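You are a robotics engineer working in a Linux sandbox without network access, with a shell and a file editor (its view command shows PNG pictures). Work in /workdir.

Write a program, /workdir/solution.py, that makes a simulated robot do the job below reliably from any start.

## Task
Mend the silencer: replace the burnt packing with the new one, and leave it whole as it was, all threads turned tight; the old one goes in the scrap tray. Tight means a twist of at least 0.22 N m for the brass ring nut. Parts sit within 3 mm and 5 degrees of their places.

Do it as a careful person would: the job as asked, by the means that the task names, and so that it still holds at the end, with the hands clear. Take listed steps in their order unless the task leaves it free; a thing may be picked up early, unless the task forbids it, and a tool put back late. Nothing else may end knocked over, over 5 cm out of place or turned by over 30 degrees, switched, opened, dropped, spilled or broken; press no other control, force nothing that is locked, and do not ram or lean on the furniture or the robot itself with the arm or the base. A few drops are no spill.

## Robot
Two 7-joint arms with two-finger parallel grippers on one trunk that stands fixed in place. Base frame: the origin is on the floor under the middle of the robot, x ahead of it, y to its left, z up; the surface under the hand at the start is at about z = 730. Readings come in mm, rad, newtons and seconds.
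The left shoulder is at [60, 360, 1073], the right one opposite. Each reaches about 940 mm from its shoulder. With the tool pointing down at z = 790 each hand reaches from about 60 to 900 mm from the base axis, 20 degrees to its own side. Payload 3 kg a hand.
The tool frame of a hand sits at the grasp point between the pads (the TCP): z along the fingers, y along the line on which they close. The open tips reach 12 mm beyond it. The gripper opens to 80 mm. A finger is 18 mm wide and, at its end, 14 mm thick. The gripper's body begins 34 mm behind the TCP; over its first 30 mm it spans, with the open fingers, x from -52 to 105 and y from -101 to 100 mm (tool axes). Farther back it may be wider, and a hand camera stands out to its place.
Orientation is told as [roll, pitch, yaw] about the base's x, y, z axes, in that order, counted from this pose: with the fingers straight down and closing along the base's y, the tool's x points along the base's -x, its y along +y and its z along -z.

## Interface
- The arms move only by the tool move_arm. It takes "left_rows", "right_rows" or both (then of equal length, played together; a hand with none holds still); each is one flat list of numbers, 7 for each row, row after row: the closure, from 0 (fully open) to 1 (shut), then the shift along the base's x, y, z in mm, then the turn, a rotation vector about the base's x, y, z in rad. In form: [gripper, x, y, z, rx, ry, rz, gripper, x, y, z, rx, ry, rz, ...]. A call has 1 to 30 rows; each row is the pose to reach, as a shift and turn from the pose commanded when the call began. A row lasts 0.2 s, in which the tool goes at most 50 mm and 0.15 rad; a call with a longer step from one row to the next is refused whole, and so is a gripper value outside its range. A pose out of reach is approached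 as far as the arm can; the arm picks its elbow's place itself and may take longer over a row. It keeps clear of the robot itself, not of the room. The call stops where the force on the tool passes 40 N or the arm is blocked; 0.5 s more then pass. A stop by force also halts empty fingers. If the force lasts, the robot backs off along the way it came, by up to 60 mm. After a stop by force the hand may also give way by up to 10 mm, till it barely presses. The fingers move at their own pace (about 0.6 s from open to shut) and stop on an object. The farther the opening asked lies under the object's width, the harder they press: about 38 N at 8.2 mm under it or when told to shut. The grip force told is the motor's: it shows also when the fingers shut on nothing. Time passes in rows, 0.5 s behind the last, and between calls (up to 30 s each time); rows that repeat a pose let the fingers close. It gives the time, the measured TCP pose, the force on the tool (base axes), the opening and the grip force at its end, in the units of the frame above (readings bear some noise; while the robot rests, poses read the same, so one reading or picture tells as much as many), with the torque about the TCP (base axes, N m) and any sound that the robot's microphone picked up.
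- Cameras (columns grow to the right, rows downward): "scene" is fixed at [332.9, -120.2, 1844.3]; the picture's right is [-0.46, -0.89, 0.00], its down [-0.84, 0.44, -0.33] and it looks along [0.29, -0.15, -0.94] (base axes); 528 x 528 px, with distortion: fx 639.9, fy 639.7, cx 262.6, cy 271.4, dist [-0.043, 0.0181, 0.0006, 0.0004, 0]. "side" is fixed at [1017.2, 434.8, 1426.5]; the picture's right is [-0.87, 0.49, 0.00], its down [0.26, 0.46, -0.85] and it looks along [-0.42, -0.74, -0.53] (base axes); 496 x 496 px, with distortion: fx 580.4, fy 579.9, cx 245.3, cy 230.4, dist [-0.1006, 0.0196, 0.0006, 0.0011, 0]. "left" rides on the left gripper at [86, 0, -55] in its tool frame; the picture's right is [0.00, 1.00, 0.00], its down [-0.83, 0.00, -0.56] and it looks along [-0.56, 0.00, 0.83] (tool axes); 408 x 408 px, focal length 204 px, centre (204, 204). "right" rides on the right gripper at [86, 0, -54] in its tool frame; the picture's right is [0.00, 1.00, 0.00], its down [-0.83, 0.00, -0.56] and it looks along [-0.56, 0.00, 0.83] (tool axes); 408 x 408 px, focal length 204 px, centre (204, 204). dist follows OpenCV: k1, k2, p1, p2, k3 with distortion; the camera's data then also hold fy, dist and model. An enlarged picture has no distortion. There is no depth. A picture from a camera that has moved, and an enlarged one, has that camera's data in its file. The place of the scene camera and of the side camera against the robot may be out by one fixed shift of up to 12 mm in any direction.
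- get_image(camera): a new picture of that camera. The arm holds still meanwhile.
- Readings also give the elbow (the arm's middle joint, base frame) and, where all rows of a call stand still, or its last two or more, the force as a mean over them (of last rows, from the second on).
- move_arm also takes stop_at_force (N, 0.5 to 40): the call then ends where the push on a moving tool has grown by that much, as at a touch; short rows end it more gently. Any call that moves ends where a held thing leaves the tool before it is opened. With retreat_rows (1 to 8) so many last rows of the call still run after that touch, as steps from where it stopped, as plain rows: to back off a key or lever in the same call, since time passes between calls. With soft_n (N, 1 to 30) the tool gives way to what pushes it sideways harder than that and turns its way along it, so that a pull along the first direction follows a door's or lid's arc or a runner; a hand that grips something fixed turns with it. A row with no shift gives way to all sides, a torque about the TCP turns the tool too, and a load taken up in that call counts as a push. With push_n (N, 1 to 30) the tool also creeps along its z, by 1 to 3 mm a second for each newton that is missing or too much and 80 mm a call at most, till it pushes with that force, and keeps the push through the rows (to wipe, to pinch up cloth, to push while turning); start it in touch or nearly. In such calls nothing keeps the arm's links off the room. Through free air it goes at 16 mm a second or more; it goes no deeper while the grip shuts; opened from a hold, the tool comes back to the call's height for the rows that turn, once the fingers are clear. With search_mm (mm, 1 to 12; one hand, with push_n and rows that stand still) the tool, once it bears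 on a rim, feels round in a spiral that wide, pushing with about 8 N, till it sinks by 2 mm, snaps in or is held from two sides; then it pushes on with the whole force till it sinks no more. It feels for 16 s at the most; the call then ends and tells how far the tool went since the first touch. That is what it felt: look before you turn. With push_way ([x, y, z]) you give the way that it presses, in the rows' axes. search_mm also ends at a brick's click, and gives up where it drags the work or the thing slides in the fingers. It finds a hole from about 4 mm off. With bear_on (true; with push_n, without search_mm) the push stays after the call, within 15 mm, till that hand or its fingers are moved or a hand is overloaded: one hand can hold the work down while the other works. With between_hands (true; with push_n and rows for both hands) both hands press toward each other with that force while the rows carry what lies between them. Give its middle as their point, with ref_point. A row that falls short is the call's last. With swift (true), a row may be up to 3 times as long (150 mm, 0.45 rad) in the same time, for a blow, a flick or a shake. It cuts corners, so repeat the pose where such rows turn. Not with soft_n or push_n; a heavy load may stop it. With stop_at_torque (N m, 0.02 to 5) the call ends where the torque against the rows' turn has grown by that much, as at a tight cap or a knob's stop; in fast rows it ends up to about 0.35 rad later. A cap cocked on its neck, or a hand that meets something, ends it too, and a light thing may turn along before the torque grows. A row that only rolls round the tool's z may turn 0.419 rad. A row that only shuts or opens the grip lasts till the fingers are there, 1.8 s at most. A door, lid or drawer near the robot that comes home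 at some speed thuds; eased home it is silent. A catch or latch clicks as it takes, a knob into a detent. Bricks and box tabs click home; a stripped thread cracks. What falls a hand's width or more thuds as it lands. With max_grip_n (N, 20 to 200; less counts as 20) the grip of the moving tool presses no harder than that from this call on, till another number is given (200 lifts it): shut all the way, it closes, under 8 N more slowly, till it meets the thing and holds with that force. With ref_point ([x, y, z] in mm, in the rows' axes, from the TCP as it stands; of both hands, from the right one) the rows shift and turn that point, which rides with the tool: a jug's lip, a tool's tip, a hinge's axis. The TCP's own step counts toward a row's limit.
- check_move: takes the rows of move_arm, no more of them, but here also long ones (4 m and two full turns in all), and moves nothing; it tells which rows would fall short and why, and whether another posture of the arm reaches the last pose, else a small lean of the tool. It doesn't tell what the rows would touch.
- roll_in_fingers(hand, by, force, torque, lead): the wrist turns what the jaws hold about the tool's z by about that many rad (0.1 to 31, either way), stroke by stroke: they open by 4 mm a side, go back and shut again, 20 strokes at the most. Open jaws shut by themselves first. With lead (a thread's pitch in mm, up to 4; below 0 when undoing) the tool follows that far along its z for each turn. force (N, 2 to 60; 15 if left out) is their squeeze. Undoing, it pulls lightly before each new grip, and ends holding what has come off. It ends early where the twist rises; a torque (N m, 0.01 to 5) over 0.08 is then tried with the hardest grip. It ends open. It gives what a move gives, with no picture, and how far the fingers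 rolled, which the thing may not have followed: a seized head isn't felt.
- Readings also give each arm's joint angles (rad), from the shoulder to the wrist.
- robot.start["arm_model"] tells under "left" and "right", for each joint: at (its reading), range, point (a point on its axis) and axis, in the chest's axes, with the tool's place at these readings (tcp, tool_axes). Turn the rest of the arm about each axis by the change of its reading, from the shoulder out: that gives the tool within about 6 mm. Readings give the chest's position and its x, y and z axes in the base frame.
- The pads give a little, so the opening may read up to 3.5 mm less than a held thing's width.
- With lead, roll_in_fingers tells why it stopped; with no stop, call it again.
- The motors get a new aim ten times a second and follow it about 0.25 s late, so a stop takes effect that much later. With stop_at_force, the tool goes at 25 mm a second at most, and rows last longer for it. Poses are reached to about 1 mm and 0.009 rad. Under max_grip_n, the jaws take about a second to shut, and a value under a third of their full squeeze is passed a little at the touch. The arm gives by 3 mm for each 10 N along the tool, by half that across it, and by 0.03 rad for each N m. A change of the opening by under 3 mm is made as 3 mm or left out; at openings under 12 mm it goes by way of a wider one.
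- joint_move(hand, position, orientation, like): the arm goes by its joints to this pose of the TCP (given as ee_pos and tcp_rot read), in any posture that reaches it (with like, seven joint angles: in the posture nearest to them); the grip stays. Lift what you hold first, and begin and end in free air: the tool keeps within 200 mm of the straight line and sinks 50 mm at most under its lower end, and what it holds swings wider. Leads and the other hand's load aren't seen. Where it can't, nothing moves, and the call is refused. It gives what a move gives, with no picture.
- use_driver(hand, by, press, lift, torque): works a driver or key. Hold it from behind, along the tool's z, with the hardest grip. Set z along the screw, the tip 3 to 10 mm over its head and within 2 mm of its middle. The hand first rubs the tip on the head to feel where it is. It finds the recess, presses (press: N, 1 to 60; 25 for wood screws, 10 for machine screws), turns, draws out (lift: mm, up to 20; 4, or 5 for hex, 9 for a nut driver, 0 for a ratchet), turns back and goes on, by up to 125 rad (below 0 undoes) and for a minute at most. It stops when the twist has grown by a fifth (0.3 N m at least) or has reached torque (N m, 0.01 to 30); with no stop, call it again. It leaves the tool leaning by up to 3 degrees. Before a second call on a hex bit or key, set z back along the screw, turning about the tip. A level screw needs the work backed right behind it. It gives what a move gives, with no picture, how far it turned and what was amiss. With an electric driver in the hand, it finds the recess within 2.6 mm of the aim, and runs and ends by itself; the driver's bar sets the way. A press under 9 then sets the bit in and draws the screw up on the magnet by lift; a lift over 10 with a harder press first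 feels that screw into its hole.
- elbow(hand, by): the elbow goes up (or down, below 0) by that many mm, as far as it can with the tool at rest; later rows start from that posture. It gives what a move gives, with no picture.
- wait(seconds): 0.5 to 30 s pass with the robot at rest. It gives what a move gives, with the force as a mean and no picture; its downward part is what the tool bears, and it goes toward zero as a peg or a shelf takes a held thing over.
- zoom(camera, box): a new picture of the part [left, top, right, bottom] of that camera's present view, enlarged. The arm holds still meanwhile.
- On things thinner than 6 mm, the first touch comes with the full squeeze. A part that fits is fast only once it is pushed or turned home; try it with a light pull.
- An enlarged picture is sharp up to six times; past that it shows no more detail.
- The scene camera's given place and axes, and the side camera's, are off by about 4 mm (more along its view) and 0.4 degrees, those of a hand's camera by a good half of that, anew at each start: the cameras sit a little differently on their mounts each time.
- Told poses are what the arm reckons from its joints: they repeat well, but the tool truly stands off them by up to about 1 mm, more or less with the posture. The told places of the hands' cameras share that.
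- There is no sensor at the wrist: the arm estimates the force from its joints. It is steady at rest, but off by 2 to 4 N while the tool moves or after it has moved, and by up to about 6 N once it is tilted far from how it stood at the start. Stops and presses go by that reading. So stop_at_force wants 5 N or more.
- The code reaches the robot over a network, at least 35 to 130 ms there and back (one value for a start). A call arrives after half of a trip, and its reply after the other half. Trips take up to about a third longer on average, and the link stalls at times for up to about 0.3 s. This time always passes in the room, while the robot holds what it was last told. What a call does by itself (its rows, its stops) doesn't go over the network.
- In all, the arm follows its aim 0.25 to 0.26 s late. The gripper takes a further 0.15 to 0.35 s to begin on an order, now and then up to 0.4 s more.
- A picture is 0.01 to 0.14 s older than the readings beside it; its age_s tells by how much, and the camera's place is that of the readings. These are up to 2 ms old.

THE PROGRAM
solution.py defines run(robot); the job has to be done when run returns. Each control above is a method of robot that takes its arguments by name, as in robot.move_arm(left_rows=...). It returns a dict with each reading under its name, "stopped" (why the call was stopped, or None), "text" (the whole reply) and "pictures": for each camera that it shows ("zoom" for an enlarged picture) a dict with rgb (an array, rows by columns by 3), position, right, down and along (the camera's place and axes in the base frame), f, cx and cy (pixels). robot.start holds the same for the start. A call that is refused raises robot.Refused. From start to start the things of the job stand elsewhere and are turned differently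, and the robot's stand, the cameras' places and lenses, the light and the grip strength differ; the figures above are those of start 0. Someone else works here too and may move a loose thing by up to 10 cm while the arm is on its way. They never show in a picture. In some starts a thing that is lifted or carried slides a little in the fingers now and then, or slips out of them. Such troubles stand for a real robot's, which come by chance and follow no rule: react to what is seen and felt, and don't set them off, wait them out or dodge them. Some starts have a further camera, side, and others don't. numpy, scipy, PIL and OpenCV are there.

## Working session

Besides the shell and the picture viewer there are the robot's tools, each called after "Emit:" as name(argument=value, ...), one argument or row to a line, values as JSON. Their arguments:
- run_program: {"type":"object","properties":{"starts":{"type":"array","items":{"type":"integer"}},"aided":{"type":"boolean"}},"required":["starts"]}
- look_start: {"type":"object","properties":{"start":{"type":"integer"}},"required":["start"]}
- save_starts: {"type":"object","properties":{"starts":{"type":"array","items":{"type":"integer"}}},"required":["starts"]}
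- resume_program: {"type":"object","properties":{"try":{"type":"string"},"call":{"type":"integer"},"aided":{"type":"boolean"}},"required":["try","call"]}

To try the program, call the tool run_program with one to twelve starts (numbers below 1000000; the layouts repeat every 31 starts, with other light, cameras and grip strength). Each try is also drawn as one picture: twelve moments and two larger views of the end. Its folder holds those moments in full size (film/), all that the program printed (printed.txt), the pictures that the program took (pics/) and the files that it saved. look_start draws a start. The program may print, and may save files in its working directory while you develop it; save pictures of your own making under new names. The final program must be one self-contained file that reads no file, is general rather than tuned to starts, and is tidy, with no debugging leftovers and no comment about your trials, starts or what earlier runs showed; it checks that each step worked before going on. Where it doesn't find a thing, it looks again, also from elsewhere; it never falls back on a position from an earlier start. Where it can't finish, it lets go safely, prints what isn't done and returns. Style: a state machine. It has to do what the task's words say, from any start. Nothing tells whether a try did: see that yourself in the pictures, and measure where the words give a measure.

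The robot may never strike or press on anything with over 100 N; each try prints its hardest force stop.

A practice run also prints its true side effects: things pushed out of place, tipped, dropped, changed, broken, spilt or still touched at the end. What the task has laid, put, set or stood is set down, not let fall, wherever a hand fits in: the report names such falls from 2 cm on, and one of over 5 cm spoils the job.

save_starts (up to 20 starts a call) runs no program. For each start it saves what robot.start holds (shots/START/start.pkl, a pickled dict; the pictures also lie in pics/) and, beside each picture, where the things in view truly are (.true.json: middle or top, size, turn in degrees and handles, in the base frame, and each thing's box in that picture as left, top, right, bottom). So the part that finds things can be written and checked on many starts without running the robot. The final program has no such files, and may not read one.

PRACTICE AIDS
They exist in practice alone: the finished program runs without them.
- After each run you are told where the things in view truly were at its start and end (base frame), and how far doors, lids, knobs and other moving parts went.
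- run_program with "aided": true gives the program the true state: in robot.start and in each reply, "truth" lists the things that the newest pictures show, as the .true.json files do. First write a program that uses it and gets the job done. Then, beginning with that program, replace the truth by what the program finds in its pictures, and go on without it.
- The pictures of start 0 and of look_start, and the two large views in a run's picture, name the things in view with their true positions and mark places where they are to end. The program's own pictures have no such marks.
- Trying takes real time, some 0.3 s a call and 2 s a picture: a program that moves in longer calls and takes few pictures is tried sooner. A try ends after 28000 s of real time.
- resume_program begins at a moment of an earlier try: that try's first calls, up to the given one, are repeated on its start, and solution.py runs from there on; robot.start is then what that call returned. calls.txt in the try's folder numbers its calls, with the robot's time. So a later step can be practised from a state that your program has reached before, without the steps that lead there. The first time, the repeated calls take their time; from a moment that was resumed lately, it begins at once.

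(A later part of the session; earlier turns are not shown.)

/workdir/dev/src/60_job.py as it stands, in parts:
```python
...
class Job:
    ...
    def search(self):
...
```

```bash
cd /workdir/dev; cat src/50_grips.py src/55_scout.py
```

```text
# ---------------------------------------------------------------------------------------------
# Choosing grips and ways
# ---------------------------------------------------------------------------------------------

GRIP_FORCE = 40.0
MOST_DROP = 14.0  # how far a part may have left to go when it is let go


def slab(corners, ys, spacing=4.0):
    """Points of the tool frame: a line through corners (x, z), repeated at each y."""
    corners = np.array(corners, float)
    line = np.vstack([np.linspace(a, b, math.ceil(np.linalg.norm(b - a) / spacing) + 1)
                      for a, b in zip(corners, corners[1:])])
    return np.array([(x, y, z) for x, z in line for y in ys])


HAND = np.vstack([
    slab([(-32, -100), (-32, -62), (-22, -34), (22, -34), (32, -62), (32, -100)], np.linspace(-104, 104, 15)),
    slab([(-52, -85), (-52, -40), (-24, -40)], (-20, 0, 20)),
    slab([(30, -92), (66, -72), (88, -45), (106, -62), (106, -88)], (-16, 0, 16)),
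    slab([(-65, -270), (-65, -100), (65, -100), (65, -270)], np.linspace(-90, 90, 7), 25)])


def opening_for(part, snug=False):
    return min(FULL_OPENING, 2 * part.radius + (9 if snug else 22))


def hand_points(opening, shut_to=None):
    """Points on the hand, with the fingers anywhere between two openings."""
    inner = (opening if shut_to is None else shut_to + 3) / 2
    ys = np.linspace(inner, opening / 2 + 15, 3)
    return np.vstack([HAND, slab([(-9.5, -34), (-9.5, 12), (9.5, 12), (9.5, -34)], np.append(ys, -ys), 6),
                      slab([(-12, -34), (-12, -12), (12, -12), (12, -34)],
                           (opening / 2 + 30, -opening / 2 - 30), 8)])


def part_points(part, pose):
    disc = np.vstack([r * heading(np.arange(16) * math.pi / 8) for r in (part.radius, part.radius / 2, 0)])
    points = np.vstack([disc + h * UP for h in np.linspace(-0.5, 0.5, 5) * part.length])
    return points @ turn_between(UP, pose.axis).T + pose.centre


def lift_needed(heights, tcps, tools, points):
    """How far each tool pose has to rise for its points to be above the heights."""
    lifts = np.zeros(len(tcps))
    for i in range(0, len(tcps), 400):
        placed = points @ tools[i:i + 400].transpose(0, 2, 1) + tcps[i:i + 400, None]
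        lifts[i:i + 400] = np.max(lookup(heights, placed) - placed[..., 2], 1)
    return lifts


def route(arm, heights, tcp, tool, points, clearance):
    """A way to a pose, or to a point over it, that keeps the points above the heights and climbs
    no higher than it must."""
    tcps, tools = arm.sweep(tcp, tool, 41)
    z = tcps[:, 2] + lift_needed(heights, tcps, tools, points) + clearance
    z[[0, -1]] = np.maximum(z[[0, -1]], tcps[[0, -1], 2])
    stride = flat_distance(tcps[0], tcps[1]) + 100 * np.linalg.norm(rotvec_of(tools[1] @ tools[0].T))
    index = np.arange(len(z))
    z = np.max(z - 3 * stride * np.maximum(np.abs(index[:, None] - index) - 1, 0), 1)
    z = np.minimum(np.maximum.accumulate(z), np.maximum.accumulate(z[::-1])[::-1])
    return [(at_height(p, height), axes) for p, height, axes in zip(tcps, z, tools)]


@dataclass
class Grips:
    """Poses of the tool in a part's own frame, and how much less than ideal each is."""
    tcps: np.ndarray
    tools: np.ndarray
    costs: np.ndarray


def grips_on(part):
    """Grips across a part's wall, from either end, at many slants and depths."""
    slants = (0, 0.2, 0.35, 0.5, 0.7, 0.95, 1.2, math.pi / 2)
    depths = (*range(-7, 11), 12, 14, 16, 18, 22, 30, 45)
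    grips = []
    for end, slant in itertools.product((1, -1), sorted({*slants, *np.negative(slants)})):
        tool = tool_at(0, slant + math.pi * (end < 0))
        hand = HAND @ tool.T
        hand = hand[np.hypot(hand[:, 0], hand[:, 1]) < part.radius + 2.5]
        pad = min(FINGER_TIP / max(math.cos(slant), 0.01), 9 / max(abs(math.sin(slant)), 0.01))
        low, high = sorted(end * np.array(part.wall))
        for depth in depths:
            height = part.length / 2 - depth
            touching = min(high, height + pad) - max(low, height - pad)
            if touching >= 4 and np.all(end * hand[:, 2] > depth + 2):
                room_to_slide = high - (height - pad)
                cost = 2 * max(20 - room_to_slide, 0) + 0.1 * abs(depth - 12) + 12 * abs(slant)
                grips.append((end * height * UP, tool, cost))
    return Grips(*map(np.array, zip(*grips)))


def grip_as_held(held):
    """The one grip that goes with a part's pose in the tool frame."""
    tool = turn_between(held.axis, UP)
    return Grips(np.array([-tool @ held.centre]), tool[None], np.zeros(1))


Posture = collections.namedtuple("Posture", "tcp tool pose floor")  # floor: the TCP's least height


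class Postures:
    """For each grip, the ways in which the hand can stand on a part that has one of some poses.

    places: (pose, cost) pairs. With drop, the hand may stop that far above a pose. With snug, the
    fingers open less and may come closer to other things.
    """

    def __init__(self, arm, bench, part, grips, places, drop=0.0, snug=False):
        self.arm, self.grips, self.poses, self.rises = arm, grips, [], []
        points = hand_points(opening_for(part, snug), 2 * part.radius)
        columns, maps = [], {}
        for pose, cost in places:
            on_tube = bench.on_tube(pose)
            if on_tube not in maps:
                maps[on_tube] = [bench.heights(margin, part, 2.0 if on_tube else None)
                                 for margin in ((2, 6) if snug else (5, 15))]
            first = arm.bearing(pose.centre) if pose.lean < 0.3 else math.atan2(*pose.axis[1::-1])
            spins = turn_between(UP, pose.axis) @ turn(np.outer(first + np.arange(24) * math.pi / 12, UP))
            tools = spins @ grips.tools[:, None]
            tcps = pose.centre + np.einsum("sij,gj->gsi", spins, grips.tcps)
            rise = 50.0
            if on_tube:
                rise = max(rise, bench.level + TUBE_TOP + 20 + part.length / 2 - pose.centre[2])
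            costs = cost + np.maximum(arm.strain(tcps, tools), arm.strain(tcps + rise * UP, tools))
            costs[(tools[..., 2, 2] > 0.1) | (np.abs(tools[..., 2, 1]) > 0.33)] = np.inf
            costs += 40 * np.abs(tools[..., 2, 1])
            open_ = np.isfinite(costs)
            tight, roomy = (lift_needed(heights, tcps[open_], tools[open_], points) + 0.9
                            for heights in maps[on_tube])
            floors = tcps[..., 2].copy()
            floors[open_] += tight
            tight = np.maximum(tight, 0)
            costs[open_] += np.where(tight > drop, np.inf,
                                     tight * (1 if on_tube else 20) + 25 * (roomy > tight + 0.5))
            tcps[open_] += tight[:, None] * UP
            columns.append((tcps, tools, floors, costs))
            self.poses += [pose] * len(spins)
            self.rises += [rise] * len(spins)
        self.tcps, self.tools, self.floors, self.costs = (np.concatenate(c, 1) for c in zip(*columns))

    def best(self, grip):
        """The best Posture for a grip, or None if the robot says that it can't reach that one;
        it is then struck off."""
        column = self.costs[grip].argmin()
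        tcp, tool = self.tcps[grip, column], self.tools[grip, column]
        if self.arm.reaches(tcp, tool, self.rises[column]):
            return Posture(tcp, tool, self.poses[column], self.floors[grip, column])
        self.costs[np.all(self.grips.tools == self.grips.tools[grip], (1, 2)), column] = np.inf
        return None


def choose(grips, *postures):
    """The best postures, one of each set, that share a grip; None if there are none."""
    for _ in range(25):
        costs = grips.costs + sum(p.costs.min(1) for p in postures)
        if np.isinf(costs.min()):
            break
        chosen = [p.best(costs.argmin()) for p in postures]
        if all(chosen):
            return chosen
    return None


def drag_for(arm, bench, part):
    """(TCP, tool axes, shift) for drawing a part into the open under the shut finger tips; None
    if that can't be done."""
    pose = bench.poses[part]
    top = pose.centre + UP / max(math.cos(pose.lean) / (part.length / 2), math.sin(pose.lean) / part.radius)
    slants = np.repeat([-0.75, -0.5, -0.25, 0, 0.25, 0.5, 0.75], 24)
    tools = np.array([tool_at(spin * math.pi / 12, slant) for spin, slant in enumerate(slants)])
    tips = np.column_stack([9 * np.sign(slants), 0 * slants, np.full(len(slants), FINGER_TIP)])
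    tcps = top - np.einsum("nij,nj->ni", tools, tips)
    tight, roomy = bench.heights(0, part), bench.heights(8, part)
    for shift in bench.ways_out(part):
        costs = 30 * np.abs(slants)
        for share in np.linspace(0, 1, 5):
            way = tcps + share * shift
            costs = costs + arm.strain(way, tools) / 5 + 10 * (lift_needed(roomy, way, tools, HAND) > 0)
            costs[lift_needed(tight, way, tools, hand_points(0)) > 3] = np.inf
        for best in np.argsort(costs)[:3]:
            if np.isfinite(costs[best]) and arm.reaches(tcps[best], tools[best], 50):
                return tcps[best], tools[best], shift
    return None


# ---------------------------------------------------------------------------------------------
# Finding and measuring the parts
# ---------------------------------------------------------------------------------------------

CLEARANCE = 20.0
OVERVIEW = 350.0  # the hand's height over the bench for a wide look
GOOD_SUPPORT, SURE_SUPPORT = 0.5, 0.65  # for a part that is expected, and for one that is sought


class Scout:
    """Takes the working hand about the bench and looks, with its camera and the room's."""

    def __init__(self, arm, bench, room_cameras):
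        self.arm, self.bench, self.room_cameras = arm, bench, room_cameras

    def travel(self, tcp, tool):
        """Move the empty hand, high enough to pass over a part wherever one may stand, and feel
        the way down at the end."""
        arm = self.arm
        heights = np.maximum(self.bench.heights(CLEARANCE), self.bench.level + SLEEVE.length)
        arm.move(route(arm, heights, tcp, tool, hand_points(arm.opening), CLEARANCE))
        if arm.aim[0][2] > tcp[2] + 1 and not arm.lower(tcp[2], 2 * SLOW):
            raise Setback("the hand met something on its way down")

    def hover(self, place, height, back=0.0):
        """Hold the hand over a place, or that far back from it, as nearly as can be done."""
        bearing = self.arm.bearing(place)
        asides = np.arange(0, 400, 10)
        tcps = at_height(place, self.bench.level + height) - np.outer(back + asides, heading(bearing))
        tools = np.tile(tool_at(bearing), (len(tcps), 1, 1))
        lifts = lift_needed(self.bench.heights(CLEARANCE), tcps, tools, hand_points(FULL_OPENING))
        lifts = np.maximum(lifts + CLEARANCE, 0)
        tcps[:, 2] += lifts
        best = np.argmin(self.arm.strain(tcps, tools) + 0.6 * (asides + lifts))
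        self.travel(tcps[best], tools[best])

    def tour(self, near):
        """Wide views of the bench from one place after another, beginning near a point."""
        self.hover(near, OVERVIEW, 100)
        yield self.arm.camera.look()
        self.travel(self.arm.resting_place, FINGERS_DOWN)
        for camera in self.room_cameras:
            yield camera.look()
        places = self.bench.places(150, self.bench.foot, 500)
        for place in sorted(places[lookup(self.bench.inland, places) > 20],
                            key=lambda p: flat_distance(p, near)):
            self.hover(place, OVERVIEW - 80, 40)
            yield self.arm.camera.look()

    def measure(self, part, pose, shift=3.0, tilt=0.03, axes=np.eye(3), resting=True):
        """Fit a part that should be about at a pose to an enlarged view; None if it isn't there."""
        view = self.arm.camera.look_at(part, pose, 4 + 2.5 * np.max(shift))
        posts = self.bench.posts(part)
        sights = [(view, part, 0.0, posts)]
        found = fit(sights, pose, spread(shift, tilt, axes))
        if resting and not part.reversible:
            turned = fit(sights, Pose(pose.centre, -pose.axis), spread(shift, tilt, axes))
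            found = max(found, turned, key=lambda f: f.support)
        if resting and found.pose.lean < 0.08:
            up = math.copysign(1, found.pose.axis[2]) if not part.reversible else 1
            found = fit(sights, Pose(found.pose.centre, up * UP), spread(1.0))
        elif not resting and found.pose.axis @ pose.axis > math.cos(0.05):
            unturned = fit(sights, Pose(found.pose.centre, pose.axis), spread(1.0))
            found = unturned if unturned.support > found.support - 0.05 else found
        tint = view.tint_share(part, found.pose.centre[None], found.pose.axis[None], posts)[0]
        return found if found.support > (GOOD_SUPPORT if tint > 0.3 or not resting else 0.7) else None

    def examine(self, part, guess):
        """Go close to where a part seems to be; its pose, or None if it isn't there."""
        self.hover(guess.centre, guess.centre[2] - self.bench.level + half_height(part, guess.axis) + 70)
        view = self.arm.camera.look()
        fits = []
        for pose in (pose for leaning in (False, True)
                     for pose in self.bench.likely_poses(view, part, guess.centre, leaning)[:3]):
            found = self.measure(part, pose, 4.0, 0.04 if pose.lean < 0.1 else 0.12)
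            if found is not None:
                fits.append(found)
                if found.support > 0.8:
                    break
        best = max(fits, key=lambda f: f.support, default=None)
        return best.pose if best and best.support > SURE_SUPPORT else None

    def find(self, part, near):
        """The pose of a part that may be anywhere on the bench; None if it isn't found."""
        examined = []
        for view in self.tour(near):
            for guess in self.bench.likely_poses(view, part):
                rough = fit([(view, part, 0.0, self.bench.posts(part))], guess, spread(3.0, 0.05))
                if rough.support > 0.35 and all(flat_distance(guess.centre, p) > 15 for p in examined):
                    examined.append(guess.centre)
                    pose = self.examine(part, guess)
                    if pose is not None:
                        return pose
        return None
```

```bash
cd /workdir/dev; cat src/60_job.py
```

```text
# ---------------------------------------------------------------------------------------------
# The job
# ---------------------------------------------------------------------------------------------

TIGHT = 0.38  # N m; 0.22 is the least that will do
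NUT_GRIP = 194.0  # the TCP's height at which the finger tips just clear the cap
MOST_SETBACKS = 30
MOST_TRIES = 12  # at moving any one part


class Job:
    """A state machine: each state is a method that does one step and returns the next state.

    survey -> calibrate -> map_bench -> decide, and from there until all is done
      search                                            a part's place isn't known
      reach -> grasp -> lift -> carry -> align -> set_down -> release     a part has to move
      unscrew -> lift -> ...                            the nut has to come off
      tighten, inspect -> finish
    A Setback in any state leads to recover, and too many of them to give_up.
    """

    def __init__(self, robot):
        self.robot = robot
        self.arms = [Arm(robot, "left"), Arm(robot, "right")]
        self.room_cameras = [Camera(robot, name) for name in ("scene", "side")
                             if name in robot.start["pictures"]]
        self.bench = Bench()
        self.arm = self.scout = None
        self.views = []
        self.part = self.goal = None  # what is being moved, and to the tube, tray or bench
        self.posture = None  # in which the hand takes the part, or sets it down
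        self.held = None  # the part's pose in the tool frame
        self.cramped = None  # a part for which room is being made
        self.last_seen = {}
        self.tries = collections.Counter()
        self.setbacks = 0
        self.tight = False

    def run(self):
        state = self.survey
        while state is not None:
            try:
                state = state()
            except (Setback, self.robot.Refused) as trouble:
                print(f"{state.__name__}: {trouble}")
                self.setbacks += 1
                if state == self.give_up:
                    break
                state = self.recover if self.setbacks < MOST_SETBACKS else self.give_up

    # Getting to know the bench

    def survey(self):
        """Find the silencer, and choose the arm on its side."""
        for arm in self.arms:
            arm.glide(arm.resting_place, FINGERS_DOWN)
        self.views = [camera.look() for camera in self.room_cameras]
        for view in itertools.chain(list(self.views), *(arm.glances() for arm in self.arms)):
            for foot in self.bench.likely_feet(view):
                self.arm, other = self.arms if foot[1] > 0 else self.arms[::-1]
                other.glide(other.resting_place, FINGERS_DOWN)
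                if self.confirm_silencer(foot):
                    return self.calibrate
        print("The silencer wasn't found.")
        return self.give_up

    def silencer_in(self, views, foot):
        """The sights for fitting the whole silencer."""
        self.bench.set_foot(foot)
        return [(view, part, SEAT[part], self.bench.posts(part))
                for view in views for part in (NUT, CAP)]

    def confirm_silencer(self, guess):
        bearing = self.arm.bearing(guess)
        reach = min(flat_distance(guess, self.arm.shoulder) - 120, 620)
        self.arm.glide(at_height(self.arm.shoulder, guess[2] + OVERVIEW) + reach * heading(bearing),
                       tool_at(bearing))
        view = self.arm.camera.look()
        near = self.arm.camera.look_at(CAP, Pose(guess + SEAT[NUT] * UP), 35)
        nuts = self.bench.places(2, guess, 45) + SEAT[NUT] * UP
        for nut in likely_poses(near, NUT, nuts, np.tile(UP, (len(nuts), 1))):
            foot = nut.centre - SEAT[NUT] * UP
            found = fit(self.silencer_in([near], foot), Pose(foot), spread(4.0))
            if found.support > SURE_SUPPORT:
                self.bench.set_foot(found.pose.centre)
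                self.views.append(view)
                return True
        self.bench.level = BENCH_LEVEL
        return False

    def calibrate(self):
        """Measure the tube's place and the hand camera's mount: its height by a touch, the rest
        from views all round it."""
        arm, foot = self.arm, self.bench.foot
        bearing = arm.bearing(foot)
        views = []
        for spin, height, back in ((1.9, 75, 0), (-1.9, 45, 0), (-0.7, 110, 50), (0, 40, 0)):
            tcp = foot + (TUBE_TOP + height) * UP - back * heading(bearing)
            arm.glide(tcp, tool_at(bearing + spin))
            views.append(arm.camera.look_at(CAP, Pose(foot + (SEAT[CAP] + 8) * UP), 14))
        mount_doubt = (2, 2, 2, 0.005, 0.005, 0.005)
        found = fit(self.silencer_in(views, foot), Pose(foot), spread(3.0, mount=mount_doubt))

        top = found.pose.centre + (TUBE_TOP + FINGER_TIP) * UP
        arm.set_jaws(0)
        arm.settle(top + 12 * UP, tool_at(bearing))
        touched = arm.slide(top[2] - 8, 6.0, SLOW / 2)
        foot = at_height(top, arm.tcp[2] - TUBE_TOP - FINGER_TIP)
        arm.rise(40)
        arm.set_jaws(FULL_OPENING)

        found = fit(self.silencer_in(views, foot), Pose(foot), spread((2, 2, 0), mount=mount_doubt), found.mount)
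        if not touched or found.support < GOOD_SUPPORT:
            raise Setback("the silencer isn't quite where it seemed to be")
        self.bench.set_foot(found.pose.centre)
        arm.camera.mount = found.mount
        self.views[-1].set_mount(found.mount)
        return self.map_bench

    def map_bench(self):
        """Correct the room's cameras by the silencer's place, chart the bench, find the tray."""
        bench = self.bench
        for camera, view in zip(self.room_cameras, self.views):
            for foot in bench.likely_feet(view):
                if flat_distance(foot, bench.foot) < 30:
                    camera.mount = camera.mount + np.append(bench.foot - foot, np.zeros(3))
                    view.set_mount(camera.mount)
                    break
        bench.chart(self.views)
        scout = Scout(self.arm, bench, self.room_cameras)
        if not any(bench.find_tray(view) for view in itertools.chain(self.views, scout.tour(bench.foot))):
            print("The scrap tray wasn't found.")
            return self.give_up
        bench.chart([])
        self.scout = scout
        return self.decide

    # Choosing what to do

    def decide(self):
        bench, stack = self.bench, self.bench.stack
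        lost = [part for part in (OLD, *MENDED) if part not in bench.poses]
        strays = [part for part in MENDED if bench.in_tray(part)]
        if lost:
            self.part = lost[0]
            return self.search
        if self.cramped is not None:
            part, self.cramped = self.cramped, None
            return self.fetch(part, BENCH)
        if stack != MENDED[:len(stack)]:
            return self.fetch(stack[-1], TRAY if stack[-1] is OLD else BENCH)
        if stack and not bench.seated(stack[-1]):
            return self.fetch(stack[-1], TUBE)
        if strays:
            return self.fetch(strays[0], BENCH)
        if not bench.in_tray(OLD):
            return self.fetch(OLD, TRAY)
        if stack != MENDED:
            return self.fetch(MENDED[len(stack)], TUBE)
        return self.inspect if self.tight else self.tighten

    def fetch(self, part, goal):
        """The state in which moving a part to a goal begins."""
        self.part, self.goal = part, goal
        self.tries[part] += 1
        if self.tries[part] > MOST_TRIES:
            return self.give_up
        if part is NUT and part in self.bench.stack and self.bench.poses[part].lean < 0.15:
            return self.unscrew
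        return self.reach

    def search(self):
        pose = self.scout.find(self.part, self.last_seen.get(self.part, self.bench.foot))
        if pose is None:
            print(f"The {self.part.name} wasn't found.")
            return self.give_up
        self.bench.note(self.part, pose)
        self.bench.chart([self.arm.camera.look()])
        return self.decide

    def plan(self, grips, *source):
        """Postures for taking the part, if it isn't held yet, and for setting it down at its goal
        or else on the bench; None if there are none."""
        for goal in dict.fromkeys((self.goal, BENCH)):
            places = self.bench.goal_poses(self.part, goal, self.arm.shoulder)
            postures = places and choose(
                grips, *source, Postures(self.arm, self.bench, self.part, grips, places, MOST_DROP))
            if postures:
                self.goal = goal
                return postures
        return None

    # Moving a part

    def reach(self):
        """Bring the open hand over the part, and look whether it is still as it was."""
        arm, bench, part = self.arm, self.bench, self.part
        pose = bench.poses[part]
        grips = grips_on(part)
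        places = [(pose, 0)] + [(Pose(pose.centre, -pose.axis), 0)] * (part.reversible and pose.lean > 0.3)
        for snug in (False, True):
            postures = self.plan(grips, Postures(arm, bench, part, grips, places, snug=snug))
            if postures:
                break
        else:
            return self.make_room
        posture = postures[0]
        top = pose.centre[2] + half_height(part, pose.axis)
        arm.set_jaws(opening_for(part, snug))
        self.scout.travel(at_height(posture.tcp, max(posture.tcp[2], top) + 45), posture.tool)
        self.last_seen[part] = pose.centre
        if not (part in bench.stack and bench.seated(part)):
            found = self.scout.measure(part, pose)
            bench.note(part, found and found.pose)
            if found is None or pose.differs(found.pose, 4.0, 0.06):
                return self.decide
        shift = bench.poses[part].centre - pose.centre
        self.posture = posture._replace(tcp=posture.tcp + shift)
        return self.grasp

    def make_room(self):
        """Draw a part that the fingers can't get round into the open, or else move its neighbour."""
        arm, bench, part = self.arm, self.bench, self.part
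        drag = None if part in bench.stack else drag_for(arm, bench, part)
        if drag is None:
            gaps = {other: flat_distance(pose.centre, bench.poses[part].centre)
                    for other, pose in bench.poses.items() if other is not part and other not in bench.stack}
            if not gaps or min(gaps.values()) > 150:
                print(f"The hand can't get at the {part.name}.")
                return self.give_up
            self.cramped = part
            return self.fetch(min(gaps, key=gaps.get), BENCH)
        tcp, tool, shift = drag
        arm.set_jaws(0)
        self.scout.travel(tcp + 20 * UP, tool)
        self.last_seen[part] = bench.poses[part].centre + shift
        bench.note(part, None)
        if arm.slide(tcp[2] - 8, 6.0, SLOW / 2):
            arm.rub(shift)
        arm.rise(50)
        arm.set_jaws(FULL_OPENING)
        return self.decide

    def grasp(self):
        arm, part = self.arm, self.part
        tcp, tool, _, floor = self.posture
        arm.settle(at_height(tcp, arm.tcp[2]), tool)
        if not arm.lower(max(tcp[2], floor)):
            raise Setback(f"the hand met something on its way down to the {part.name}")
        arm.set_jaws(0)
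        if not arm.holds(part):
            raise Setback(f"the fingers didn't close on the {part.name}")
        self.take(self.bench.poses[part])
        self.held = Pose(self.held.centre * (1, 0, 1), unit(self.held.axis * (1, 0, 1)))
        return self.lift

    def take(self, pose):
        """Note that the part, which is at this pose, is now in the hand."""
        self.held = pose.moved(self.arm.tool.T, -self.arm.tool.T @ self.arm.tcp)
        self.bench.note(self.part, None)

    def held_pose(self):
        return self.held.moved(self.arm.tool, self.arm.tcp)

    def check_hold(self):
        if not self.arm.holds(self.part):
            raise Setback(f"the {self.part.name} slipped out of the fingers")

    def look_at_held(self):
        """Measure how the part sits in the fingers."""
        arm = self.arm
        self.check_hold()
        for doubt in (1.0, 2.5):
            found = self.scout.measure(self.part, self.held_pose(), (3 * doubt, 0.7, 3 * doubt),
                                       (0.01, 0.05 * doubt, 0.01), arm.tool, resting=False)
            if found is not None:
                return self.take(found.pose)
        arm.wait(0.5)
        raise Setback(f"the {self.part.name} doesn't show in the fingers")

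    def laden_points(self):
        return np.vstack([hand_points(self.arm.opening), part_points(self.part, self.held)])

    def carrying_heights(self):
        return np.maximum(self.bench.heights(12), self.bench.level + TRAY_RIM)

    def above(self, tcp, tool):
        """The TCP over this one at which hand and part are clear of all below."""
        lift = lift_needed(self.carrying_heights(), tcp[None], tool[None], self.laden_points())[0]
        return tcp + max(lift + CLEARANCE, 0) * UP

    def lift(self):
        """Draw the part straight up, off the tube or the bench."""
        arm = self.arm
        stuck = arm.slide(self.above(*arm.aim)[2], 25.0, 2 * SLOW)
        self.check_hold()
        if stuck:
            raise Setback(f"the {self.part.name} is stuck")
        self.look_at_held()
        return self.carry

    def carry(self):
        arm = self.arm
        postures = self.plan(grip_as_held(self.held))
        if postures is None:
            raise Setback(f"there is no way to set the {self.part.name} down as it is held")
        self.posture = postures[0]
        tcp, tool = self.posture.tcp, self.posture.tool
        arm.move(route(arm, self.carrying_heights(), self.above(tcp, tool), tool,
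                       self.laden_points(), CLEARANCE), STEADY)
        return self.align

    def align(self):
        """Bring the part itself, however it has slid in the fingers, right over its place."""
        arm, bench, planned, target = self.arm, self.bench, self.held, self.posture.pose
        self.look_at_held()
        if self.held.differs(planned, 2.0, 0.04):
            return self.lift
        if self.goal == TRAY:
            centre, bottom = self.held_pose().centre, -self.part.length / 2
            post = *centre[:2], self.part.radius + 2, centre[2] + bottom, centre[2] - bottom
            bench.find_tray(arm.camera.look(), [post] + bench.posts(None))
            if bench.tray.depth_of(target.centre) < self.part.radius + 12:
                return self.carry
        pose = self.held_pose()
        tool = turn_between(pose.axis, target.axis) @ arm.tool
        arm.settle(at_height(target.centre, pose.centre[2]) - tool @ self.held.centre, tool)
        return self.set_down

    def set_down(self):
        """Lower the part until it rests, or until the hand nears the tube's end."""
        arm, floor = self.arm, self.posture.floor
        home = arm.tcp[2] + self.posture.pose.centre[2] - self.held_pose().centre[2]
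        for force in (7.0, 10.0, 14.0):
            arm.slide(max(home - 3, floor), force)
            self.check_hold()
            if arm.tcp[2] < max(home, floor) + 3.5:
                return self.release
            if self.goal == TUBE and force > 7:
                arm.feel_down()
        raise Setback(f"the {self.part.name} doesn't go down to its place")

    def release(self):
        """Let go, draw the hand up, and look how the part has come to rest."""
        arm, part, target = self.arm, self.part, self.posture.pose
        arm.set_jaws(opening_for(part))
        self.held = None
        self.last_seen[part] = target.centre
        self.tight = False
        arm.rise(50)
        found = self.scout.measure(part, target)
        self.bench.note(part, found and found.pose)
        return self.decide

    # The nut

    def turn_nut(self, way, height, squeeze, **options):
        """Set the open fingers about the nut and give it two turns, on (1) or off (-1)."""
        arm = self.arm
        tcp = self.bench.foot + height * UP
        tool = arm.wound_up(tcp, way)
        if flat_distance(arm.tcp, tcp) > 3 or arm.tcp[2] > tcp[2] + 12:
            self.scout.travel(tcp + 35 * UP, tool)
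            arm.set_jaws(opening_for(NUT))
            if not arm.lower(tcp[2] + 3):
                raise Setback("the hand met something on its way down to the nut")
        else:
            arm.glide(tcp + 4 * UP, tool)
        arm.settle(tcp, tool)
        return arm.twist(way * 4 * math.pi, squeeze, **options)

    def unscrew(self):
        arm = self.arm
        self.tight = False
        for higher, squeeze in ((0, 30), (2.5, 30), (5, 30), (0, 45), (2.5, 60), (5, 60)):
            self.turn_nut(-1, NUT_GRIP + higher, squeeze)
            if arm.holds(NUT):
                self.take(Pose(arm.tcp - (NUT_GRIP - SEAT[NUT]) * UP))
                return self.lift
        raise Setback("the nut doesn't come off")

    def tighten(self):
        """Run the nut down until the twist has twice in a row risen to TIGHT."""
        stops = 0
        for _ in range(7):
            stopped = self.turn_nut(1, NUT_GRIP + 3.5, 30, torque=TIGHT)
            stops = stops + 1 if "rose to the torque" in stopped else 0
            if stops == 2:
                break
        self.arm.set_jaws(FULL_OPENING)
        self.arm.rise(45)
        seat = self.bench.seat(NUT)
        found = self.scout.measure(NUT, seat)
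        self.bench.note(NUT, found and found.pose)
        self.tight = stops == 2 and found is not None and not seat.differs(found.pose, 2.5, 0.08)
        return self.decide if self.tight or found is None else self.fetch(NUT, BENCH)

    # The end

    def inspect(self):
        """Look once more that the burnt packing is in the tray."""
        bench = self.bench
        pose = bench.poses[OLD]
        self.scout.hover(pose.centre, OVERVIEW - 100)
        found = self.scout.measure(OLD, pose)
        bench.note(OLD, found and found.pose)
        bench.find_tray(self.arm.camera.look(), bench.posts(None))
        return self.finish if bench.in_tray(OLD) else self.decide

    def finish(self):
        self.scout.travel(self.arm.resting_place, FINGERS_DOWN)
        print("The silencer is mended, its nut is tight, and the burnt packing is in the tray.")

    def recover(self):
        """After a setback: go on with the part if it is still held, else draw back and think anew."""
        arm = self.arm
        if self.scout is None:
            if arm is not None:
                arm.move([(at_height(arm.tcp, max(arm.tcp[2], BENCH_LEVEL + OVERVIEW)), arm.tool)], STEADY)
                arm.set_jaws(FULL_OPENING)
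            return self.survey
        if "blocked" in (arm.stopped or ""):
            arm.raise_elbow()
        arm.wait(1.5)
        if self.held is not None:
            if arm.holds(self.part):
                self.tries[self.part] += 1
                if self.tries[self.part] % 4 == 0:
                    self.goal = BENCH
                return self.lift if self.tries[self.part] <= MOST_TRIES else self.give_up
            self.last_seen[self.part] = self.held_pose().centre
            self.held = None
        if arm.closure > 0.99 and arm.opening > 10:
            arm.set_jaws(min(arm.opening + 10, FULL_OPENING))
        arm.rise(50)
        arm.set_jaws(FULL_OPENING)
        return self.decide

    def give_up(self):
        """Say what isn't done, set down what is held, and draw the hand back."""
        arm, bench = self.arm, self.bench
        mended = self.scout is not None and bench.stack == MENDED
        for done, step in ((NEW in bench.stack, "the new packing isn't in the silencer"),
                           (mended, "the silencer isn't put together with the new packing"),
                           (self.tight, "the ring nut hasn't been turned tight"),
                           (self.scout and bench.in_tray(OLD), "the burnt packing isn't in the tray")):
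            if not done:
                print(f"Not done: {step}.")
        if self.scout is None:
            return None
        if self.held is not None and arm.holds(self.part):
            arm.slide(bench.level, 10.0, 2 * SLOW)
        arm.set_jaws(FULL_OPENING)
        arm.rise(50)
        self.scout.travel(arm.resting_place, FINGERS_DOWN)
        return None


def run(robot):
    Job(robot).run()
```

```bash
cd /workdir/dev; cat harness.py c_drop.py ed.py lg.sh; ls /workdir /workdir/dev
```

```text
# ======================= dev harness =======================
import pickle, time as _time, traceback, json as _json
INJECT = {}
#CONFIG
_N={'brass ring nut':NUT,'blue end cap':CAP,'silencer sleeve':SLEEVE,'new packing':NEW,'burnt packing':OLD}
_LOG=open('log.txt','w'); _T={}; _S=dict(n=0,t=0,job=None,tray=None,pic=None,rel=None,state='',k=0,side='right'); _SHOTS=[]
def L(*a): print(_S['n'],'%.0fs'%_S['t'],*a,file=_LOG,flush=True)
def E(*a): L('!!',*a); print(_S['n'],*a)
def r1(v,k=1): return [round(float(x),k) for x in v]
class _Robot:
    def __init__(s,r): s.r=r; s.start=r.start; s.Refused=r.Refused; s.truth(r.start)
    def truth(s,rep):
        job=_S['job']
        for t in rep.get('truth') or []:
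            if t['name']=='scrap tray':
                c=np.array(t.get('centre') or t['top'])[:2]
                if _S['tray'] is not None and np.linalg.norm(c-_S['tray'])>20: E('TRAY MOVED',_S['tray'],c,_S['state'])
                _S['tray']=c
            if 'centre' not in t or t['name'] not in _N: continue
            key=_N.get(t['name'],t['name']); c=np.array(t['centre'],float); old=_T.get(key)
            inhand=job and job.part is key and (job.held is not None or _S['state'] in('unscrew','tighten','release','recover'))
            if old is not None and not inhand and np.linalg.norm(old['centre']-c)>4 and t['name']!='scrap tray': E('MOVED',t['name'],old['centre'],c,'tilt',t['tilt'],_S['state'],'tcp',job.arm and r1(job.arm.tcp,0))
            _T[key]=dict(t,centre=c,n=_S['n'])
            if job and job.part is key and job.held is not None and job.arm.side+'_ee_pos' in rep:
                a=job.arm; R=Rotation.from_euler('xyz',rep[a.side+'_tcp_rot']).as_matrix()@FINGERS_DOWN
                rel=R.T@(c-rep[a.side+'_ee_pos'])
                if _S['rel'] is not None and np.linalg.norm(rel-_S['rel'])>2.5: (L if _S['state']=='release' else E)('SLID',t['name'],r1(_S['rel'],0),r1(rel,0),'at',c,'tilt',t['tilt'],_S['state'])
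                _S['rel']=rel
        if job and job.held is None: _S['rel']=None
    def __getattr__(s,name):
        def call(**k):
            job=_S['job']
            if INJECT.get('call'): INJECT['call'](s,name,k)
            _S['n']+=1
            rep=(INJECT.get('around') or (lambda r,name,k:getattr(r,name)(**k)))(s.r,name,k); _S['t']=rep.get('t',_S['t'])
            h=k.get('hand') or ('left' if 'left_rows' in k else 'right' if 'right_rows' in k else _S['side']); 
            opts={a:b for a,b in k.items() if not a.endswith('rows')}
            if h+'_ee_pos' in rep:
                _S['side']=h
                ex=[l[:160] for l in rep['text'].split('\n') if any(w in l for w in('out of reach','heard','rolled','strokes','went','search','felt','sank'))]
                L('  ',name,len(k.get(h+'_rows',[]))//7,opts,rep[h+'_ee_pos'],rep[h+'_tcp_rot'],'F',rep[h+'_wrist_force'],'w',rep[h+'_width'],'q7',rep[h+'_joint angles'][6],'el',r1(rep[h+'_elbow'],0),(rep['stopped'] or '').replace('the force on the tool changed by as much as was asked','TOUCH')[:200],ex or '')
                if any('out of reach' in e or 'heard' in e for e in ex): E(_S['state'],[e[:90] for e in ex])
                if 'passed its limit' in (rep['stopped'] or '') or 'blocked' in (rep['stopped'] or ''): E(_S['state'],rep['stopped'][:110])
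            elif name=='check_move':
                if 'fall short' in rep['text']: L('  ',name,rep['text'][:140].replace('\n',' '))
            else: L('  ',name,opts)
            s.truth(rep); return rep
        return call
_fit=fit; _view_of=Camera.view_of
def _vo(s,picture):
    v=_view_of(s,picture); v.picture=picture; v.call=_S['n']; return v
Camera.view_of=_vo
def fit(sights,pose,doubt,mount=None):
    f=_fit(sights,pose,doubt,mount); view,shape,h,posts=sights[0]
    t=_T.get(shape); err=t and r1(f.pose.centre+h*f.pose.axis-t['centre'])
    L('     fit',shape.name,'sup %.2f n %d'%(f.support,f.count),r1(f.pose.centre),'lean %.1f'%math.degrees(math.acos(np.clip(f.pose.axis[2],-1,1))),'ERR',err,t and t['tilt'],
      'tint %.2f'%view.tint_share(shape,(f.pose.centre+h*f.pose.axis)[None],f.pose.axis[None],posts)[0],*(['mount',r1(f.mount,3)] if doubt[:,6:].any() else []))
    _SHOTS.append(dict(call=view.call,state=_S['state'],part=shape.name,guess=(pose.centre,pose.axis),doubt=doubt,found=(f.pose.centre,f.pose.axis),support=f.support,posts=posts,h=h,truth=t))
    return f
_VIEWS={}
_vo2=Camera.view_of
def _vo3(s,picture):
    v=_vo2(s,picture); _VIEWS[(_S['n'],s.name)]=v; v.mount=s.mount; return v
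Camera.view_of=_vo3
def _wrap(name):
    f=getattr(Job,name)
    def g(self):
        _S['state']=name
        if name=='make_room': E('make_room',self.part.name)
        L('==',name,self.part and self.part.name,self.goal)
        if INJECT.get('state'): INJECT['state'](self,name)
        try: return f(self)
        except Setback as e: L('!! setback',e); raise
    g.__name__=name; setattr(Job,name,g)
for _n in 'survey calibrate map_bench decide search reach make_room grasp lift carry align set_down release unscrew tighten inspect finish recover give_up'.split(): _wrap(_n)
def run(robot):
    job=Job(_Robot(robot)); _S['job']=job
    try: job.run()
    except Exception: print(traceback.format_exc()[-1500:])
    print('t',_S['t'],'calls',_S['n'],'cpu',round(_time.process_time()),'setbacks',job.setbacks)
    b=job.bench
    pickle.dump(dict(fits=_SHOTS,views={k:dict(pic=v.picture,hand=v.hand,mount=v.mount,tone=v.bench_tone) for k,v in _VIEWS.items()},
        bench=dict(foot=b.foot,tray=b.tray and (b.tray.centre,b.tray.along),green=b.green,known=b.known)),open('shots.pkl','wb'))

# practice drops: the fingers open for a moment while a part is carried
_R={}
def _around(r,name,k):
    job=_S['job']; key=[a for a in k if a.endswith('_rows')]
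    if 'rng' not in _R:
        _R['rng']=np.random.default_rng(int(abs(r.start['left_ee_pos'][0]*10+r.start['right_ee_pos'][1]*1000))); _R['n']=0
    rng=_R['rng']
    if name=='move_arm' and job and job.held is not None and _R['n']<MOST_INJECT and len(k[key[0]])>=7*8 and rng.random()<P_DROP.get(_S['state'],0)*P_PART.get(job.part,1):
        rows=np.array(k[key[0]]).reshape(-1,7); n=rng.integers(0,len(rows)-3); rows=rows[:n+4]
        rows[n:,0]=1-(2*job.part.radius+7)/80; _R['n']+=1
        r.move_arm(**{**k,key[0]:[float(x) for x in rows.ravel()]})
        rep=r.move_arm(**{key[0]:[1.0,0,0,0,0,0,0]}); rep['stopped']='INJECTED DROP'
        E('INJECT',job.part.name,_S['state'],'from',r1(rep[key[0][:-5]+'_ee_pos'],0))
        return rep
    return getattr(r,name)(**k)
INJECT['around']=_around
MOST_INJECT=4; P_DROP=dict(carry=0.4,lift=0.05,set_down=0.05); P_PART={}
def sub(f,a,b,n=1):
    f='/workdir/dev/src/'+f; s=open(f).read(); assert s.count(a)>=1,(f,a); open(f,'w').write(s.replace(a,b,n))
def cut(f,a,b,new):
    f='/workdir/dev/src/'+f; s=open(f).read(); i=s.index(a); j=s.index(b,i) if b else len(s); open(f,'w').write(s[:i]+new+s[j:])
#!/bin/bash
# lg.sh run from to : compact log
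awk -v a=$2 -v b=$3 '$1>=a && $1<=b' /workdir/runs/$1/log.txt | sed -e 's/move_arm//; s/, /,/g; s/ {} / /; s/  */ /g; s/.max_grip_n.: 40.0/G/; s/.stop_at_force.: /F/; s/; the commanded pose.*//; s/stopped in row/row/; s/ (right hand)//; s/ (left hand)//' | grep -v "zoom {\|get_image {" | cut -c1-${4:-190}
/workdir:
dev
pics
runs
shots
solution.py
start0

/workdir/dev:
build.sh
c_drop.py
common.py
e1.py
e10.py
e11.py
e12.py
e2.py
e3.py
e4.py
e5.py
e6.py
e7.py
e8.py
e9.py
ed.py
harness.py
lg.sh
m1.png
m2.png
m3.png
mont.py
ov.py
src
src_018
summ.py
t.png
t1.py
t10.py
t11.py
t2.py
t3.py
t4.py
t5.py
t6.py
t7.py
t8.py
t9.py
tile.py
xlib.py
```

```bash
cd /workdir; ls runs | tail -20 | tr '\n' ' '; python3 - <<'E'
import glob,re,collections,numpy as np
d=collections.defaultdict(list)
for f in glob.glob('/workdir/runs/01[789]*/log.txt')+glob.glob('/workdir/runs/01[789]*/*/log.txt'):
    st=''
    for l in open(f):
        m=re.search(r'== (\w+)',l)
        if m: st=m.group(1)
        m=re.search(r'fit (.*) sup ([\d.]+) n (\d+) .* ERR \[(.*?)\]',l)
        if m and st in('search','reach','release','inspect','tighten'):
            e=np.linalg.norm([float(x) for x in m.group(4).split(',')]); s=float(m.group(2))
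            if s>0.5: d[(m.group(1),st,e<3)].append((int(m.group(3)),s))
for k in sorted(d): 
    a=np.array(d[k]); print(k,len(a),'n',np.percentile(a[:,0],[0,10,50]).round(),'sup',np.percentile(a[:,1],[0,10,50,100]).round(2))
E
```

```text
015_start0 016_start0 017_start0 017_start16 017_start5 017_start9 018_start1 018_start10 018_start2 018_start3 018_start4 018_start6 018_start7 018_start8 019_start11 019_start12 019_start13 019_start14 019_start15 019_start2 ('burnt packing', 'inspect', np.True_) 27 n [270. 361. 365.] sup [0.71 0.76 0.83 0.9 ]
('burnt packing', 'reach', np.True_) 32 n [254. 345. 349.] sup [0.78 0.81 0.84 0.89]
('burnt packing', 'release', np.True_) 58 n [225. 225. 342.] sup [0.78 0.81 0.86 0.94]
('burnt packing', 'search', np.False_) 7 n [238. 264. 323.] sup [0.53 0.6  0.78 0.91]
('burnt packing', 'search', np.True_) 6 n [252. 280. 319.] sup [0.79 0.79 0.82 0.87]
('end cap', 'reach', np.False_) 14 n [230. 236. 246.] sup [0.53 0.54 0.57 0.6 ]
('end cap', 'reach', np.True_) 40 n [ 72. 155. 185.] sup [0.51 0.68 0.92 0.98]
('end cap', 'release', np.False_) 24 n [204. 206. 220.] sup [0.53 0.54 0.6  0.66]
('end cap', 'release', np.True_) 57 n [123. 136. 140.] sup [0.61 0.86 0.92 0.98]
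('end cap', 'search', np.False_) 21 n [ 32.  50. 185.] sup [0.52 0.57 0.67 0.98]
('end cap', 'search', np.True_) 46 n [143. 171. 189.] sup [0.52 0.61 0.74 1.  ]
('new packing', 'reach', np.True_) 45 n [225. 327. 339.] sup [0.84 0.89 0.93 0.97]
('new packing', 'release', np.True_) 36 n [151. 286. 308.] sup [0.86 0.89 0.92 0.97]
('new packing', 'search', np.False_) 5 n [320. 336. 363.] sup [0.88 0.88 0.89 0.95]
('new packing', 'search', np.True_) 57 n [290. 335. 365.] sup [0.75 0.86 0.9  1.  ]
('ring nut', 'reach', np.True_) 25 n [157. 159. 167.] sup [0.8  0.82 0.87 0.94]
('ring nut', 'release', np.True_) 52 n [159. 163. 169.] sup [0.77 0.81 0.85 0.91]
('ring nut', 'search', np.False_) 5 n [ 57.  60. 175.] sup [0.53 0.55 0.77 0.99]
('ring nut', 'search', np.True_) 11 n [163. 163. 177.] sup [0.9  0.91 0.94 1.  ]
('ring nut', 'tighten', np.True_) 28 n [137. 137. 141.] sup [0.75 0.78 0.81 0.9 ]
('sleeve', 'reach', np.True_) 33 n [403. 419. 419.] sup [0.78 0.85 0.93 0.96]
('sleeve', 'release', np.True_) 58 n [369. 376. 382.] sup [0.73 0.81 0.9  0.95]
('sleeve', 'search', np.False_) 3 n [389. 396. 425.] sup [0.86 0.86 0.88 0.92]
('sleeve', 'search', np.True_) 10 n [377. 377. 419.] sup [0.9  0.9  0.91 0.94]
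```

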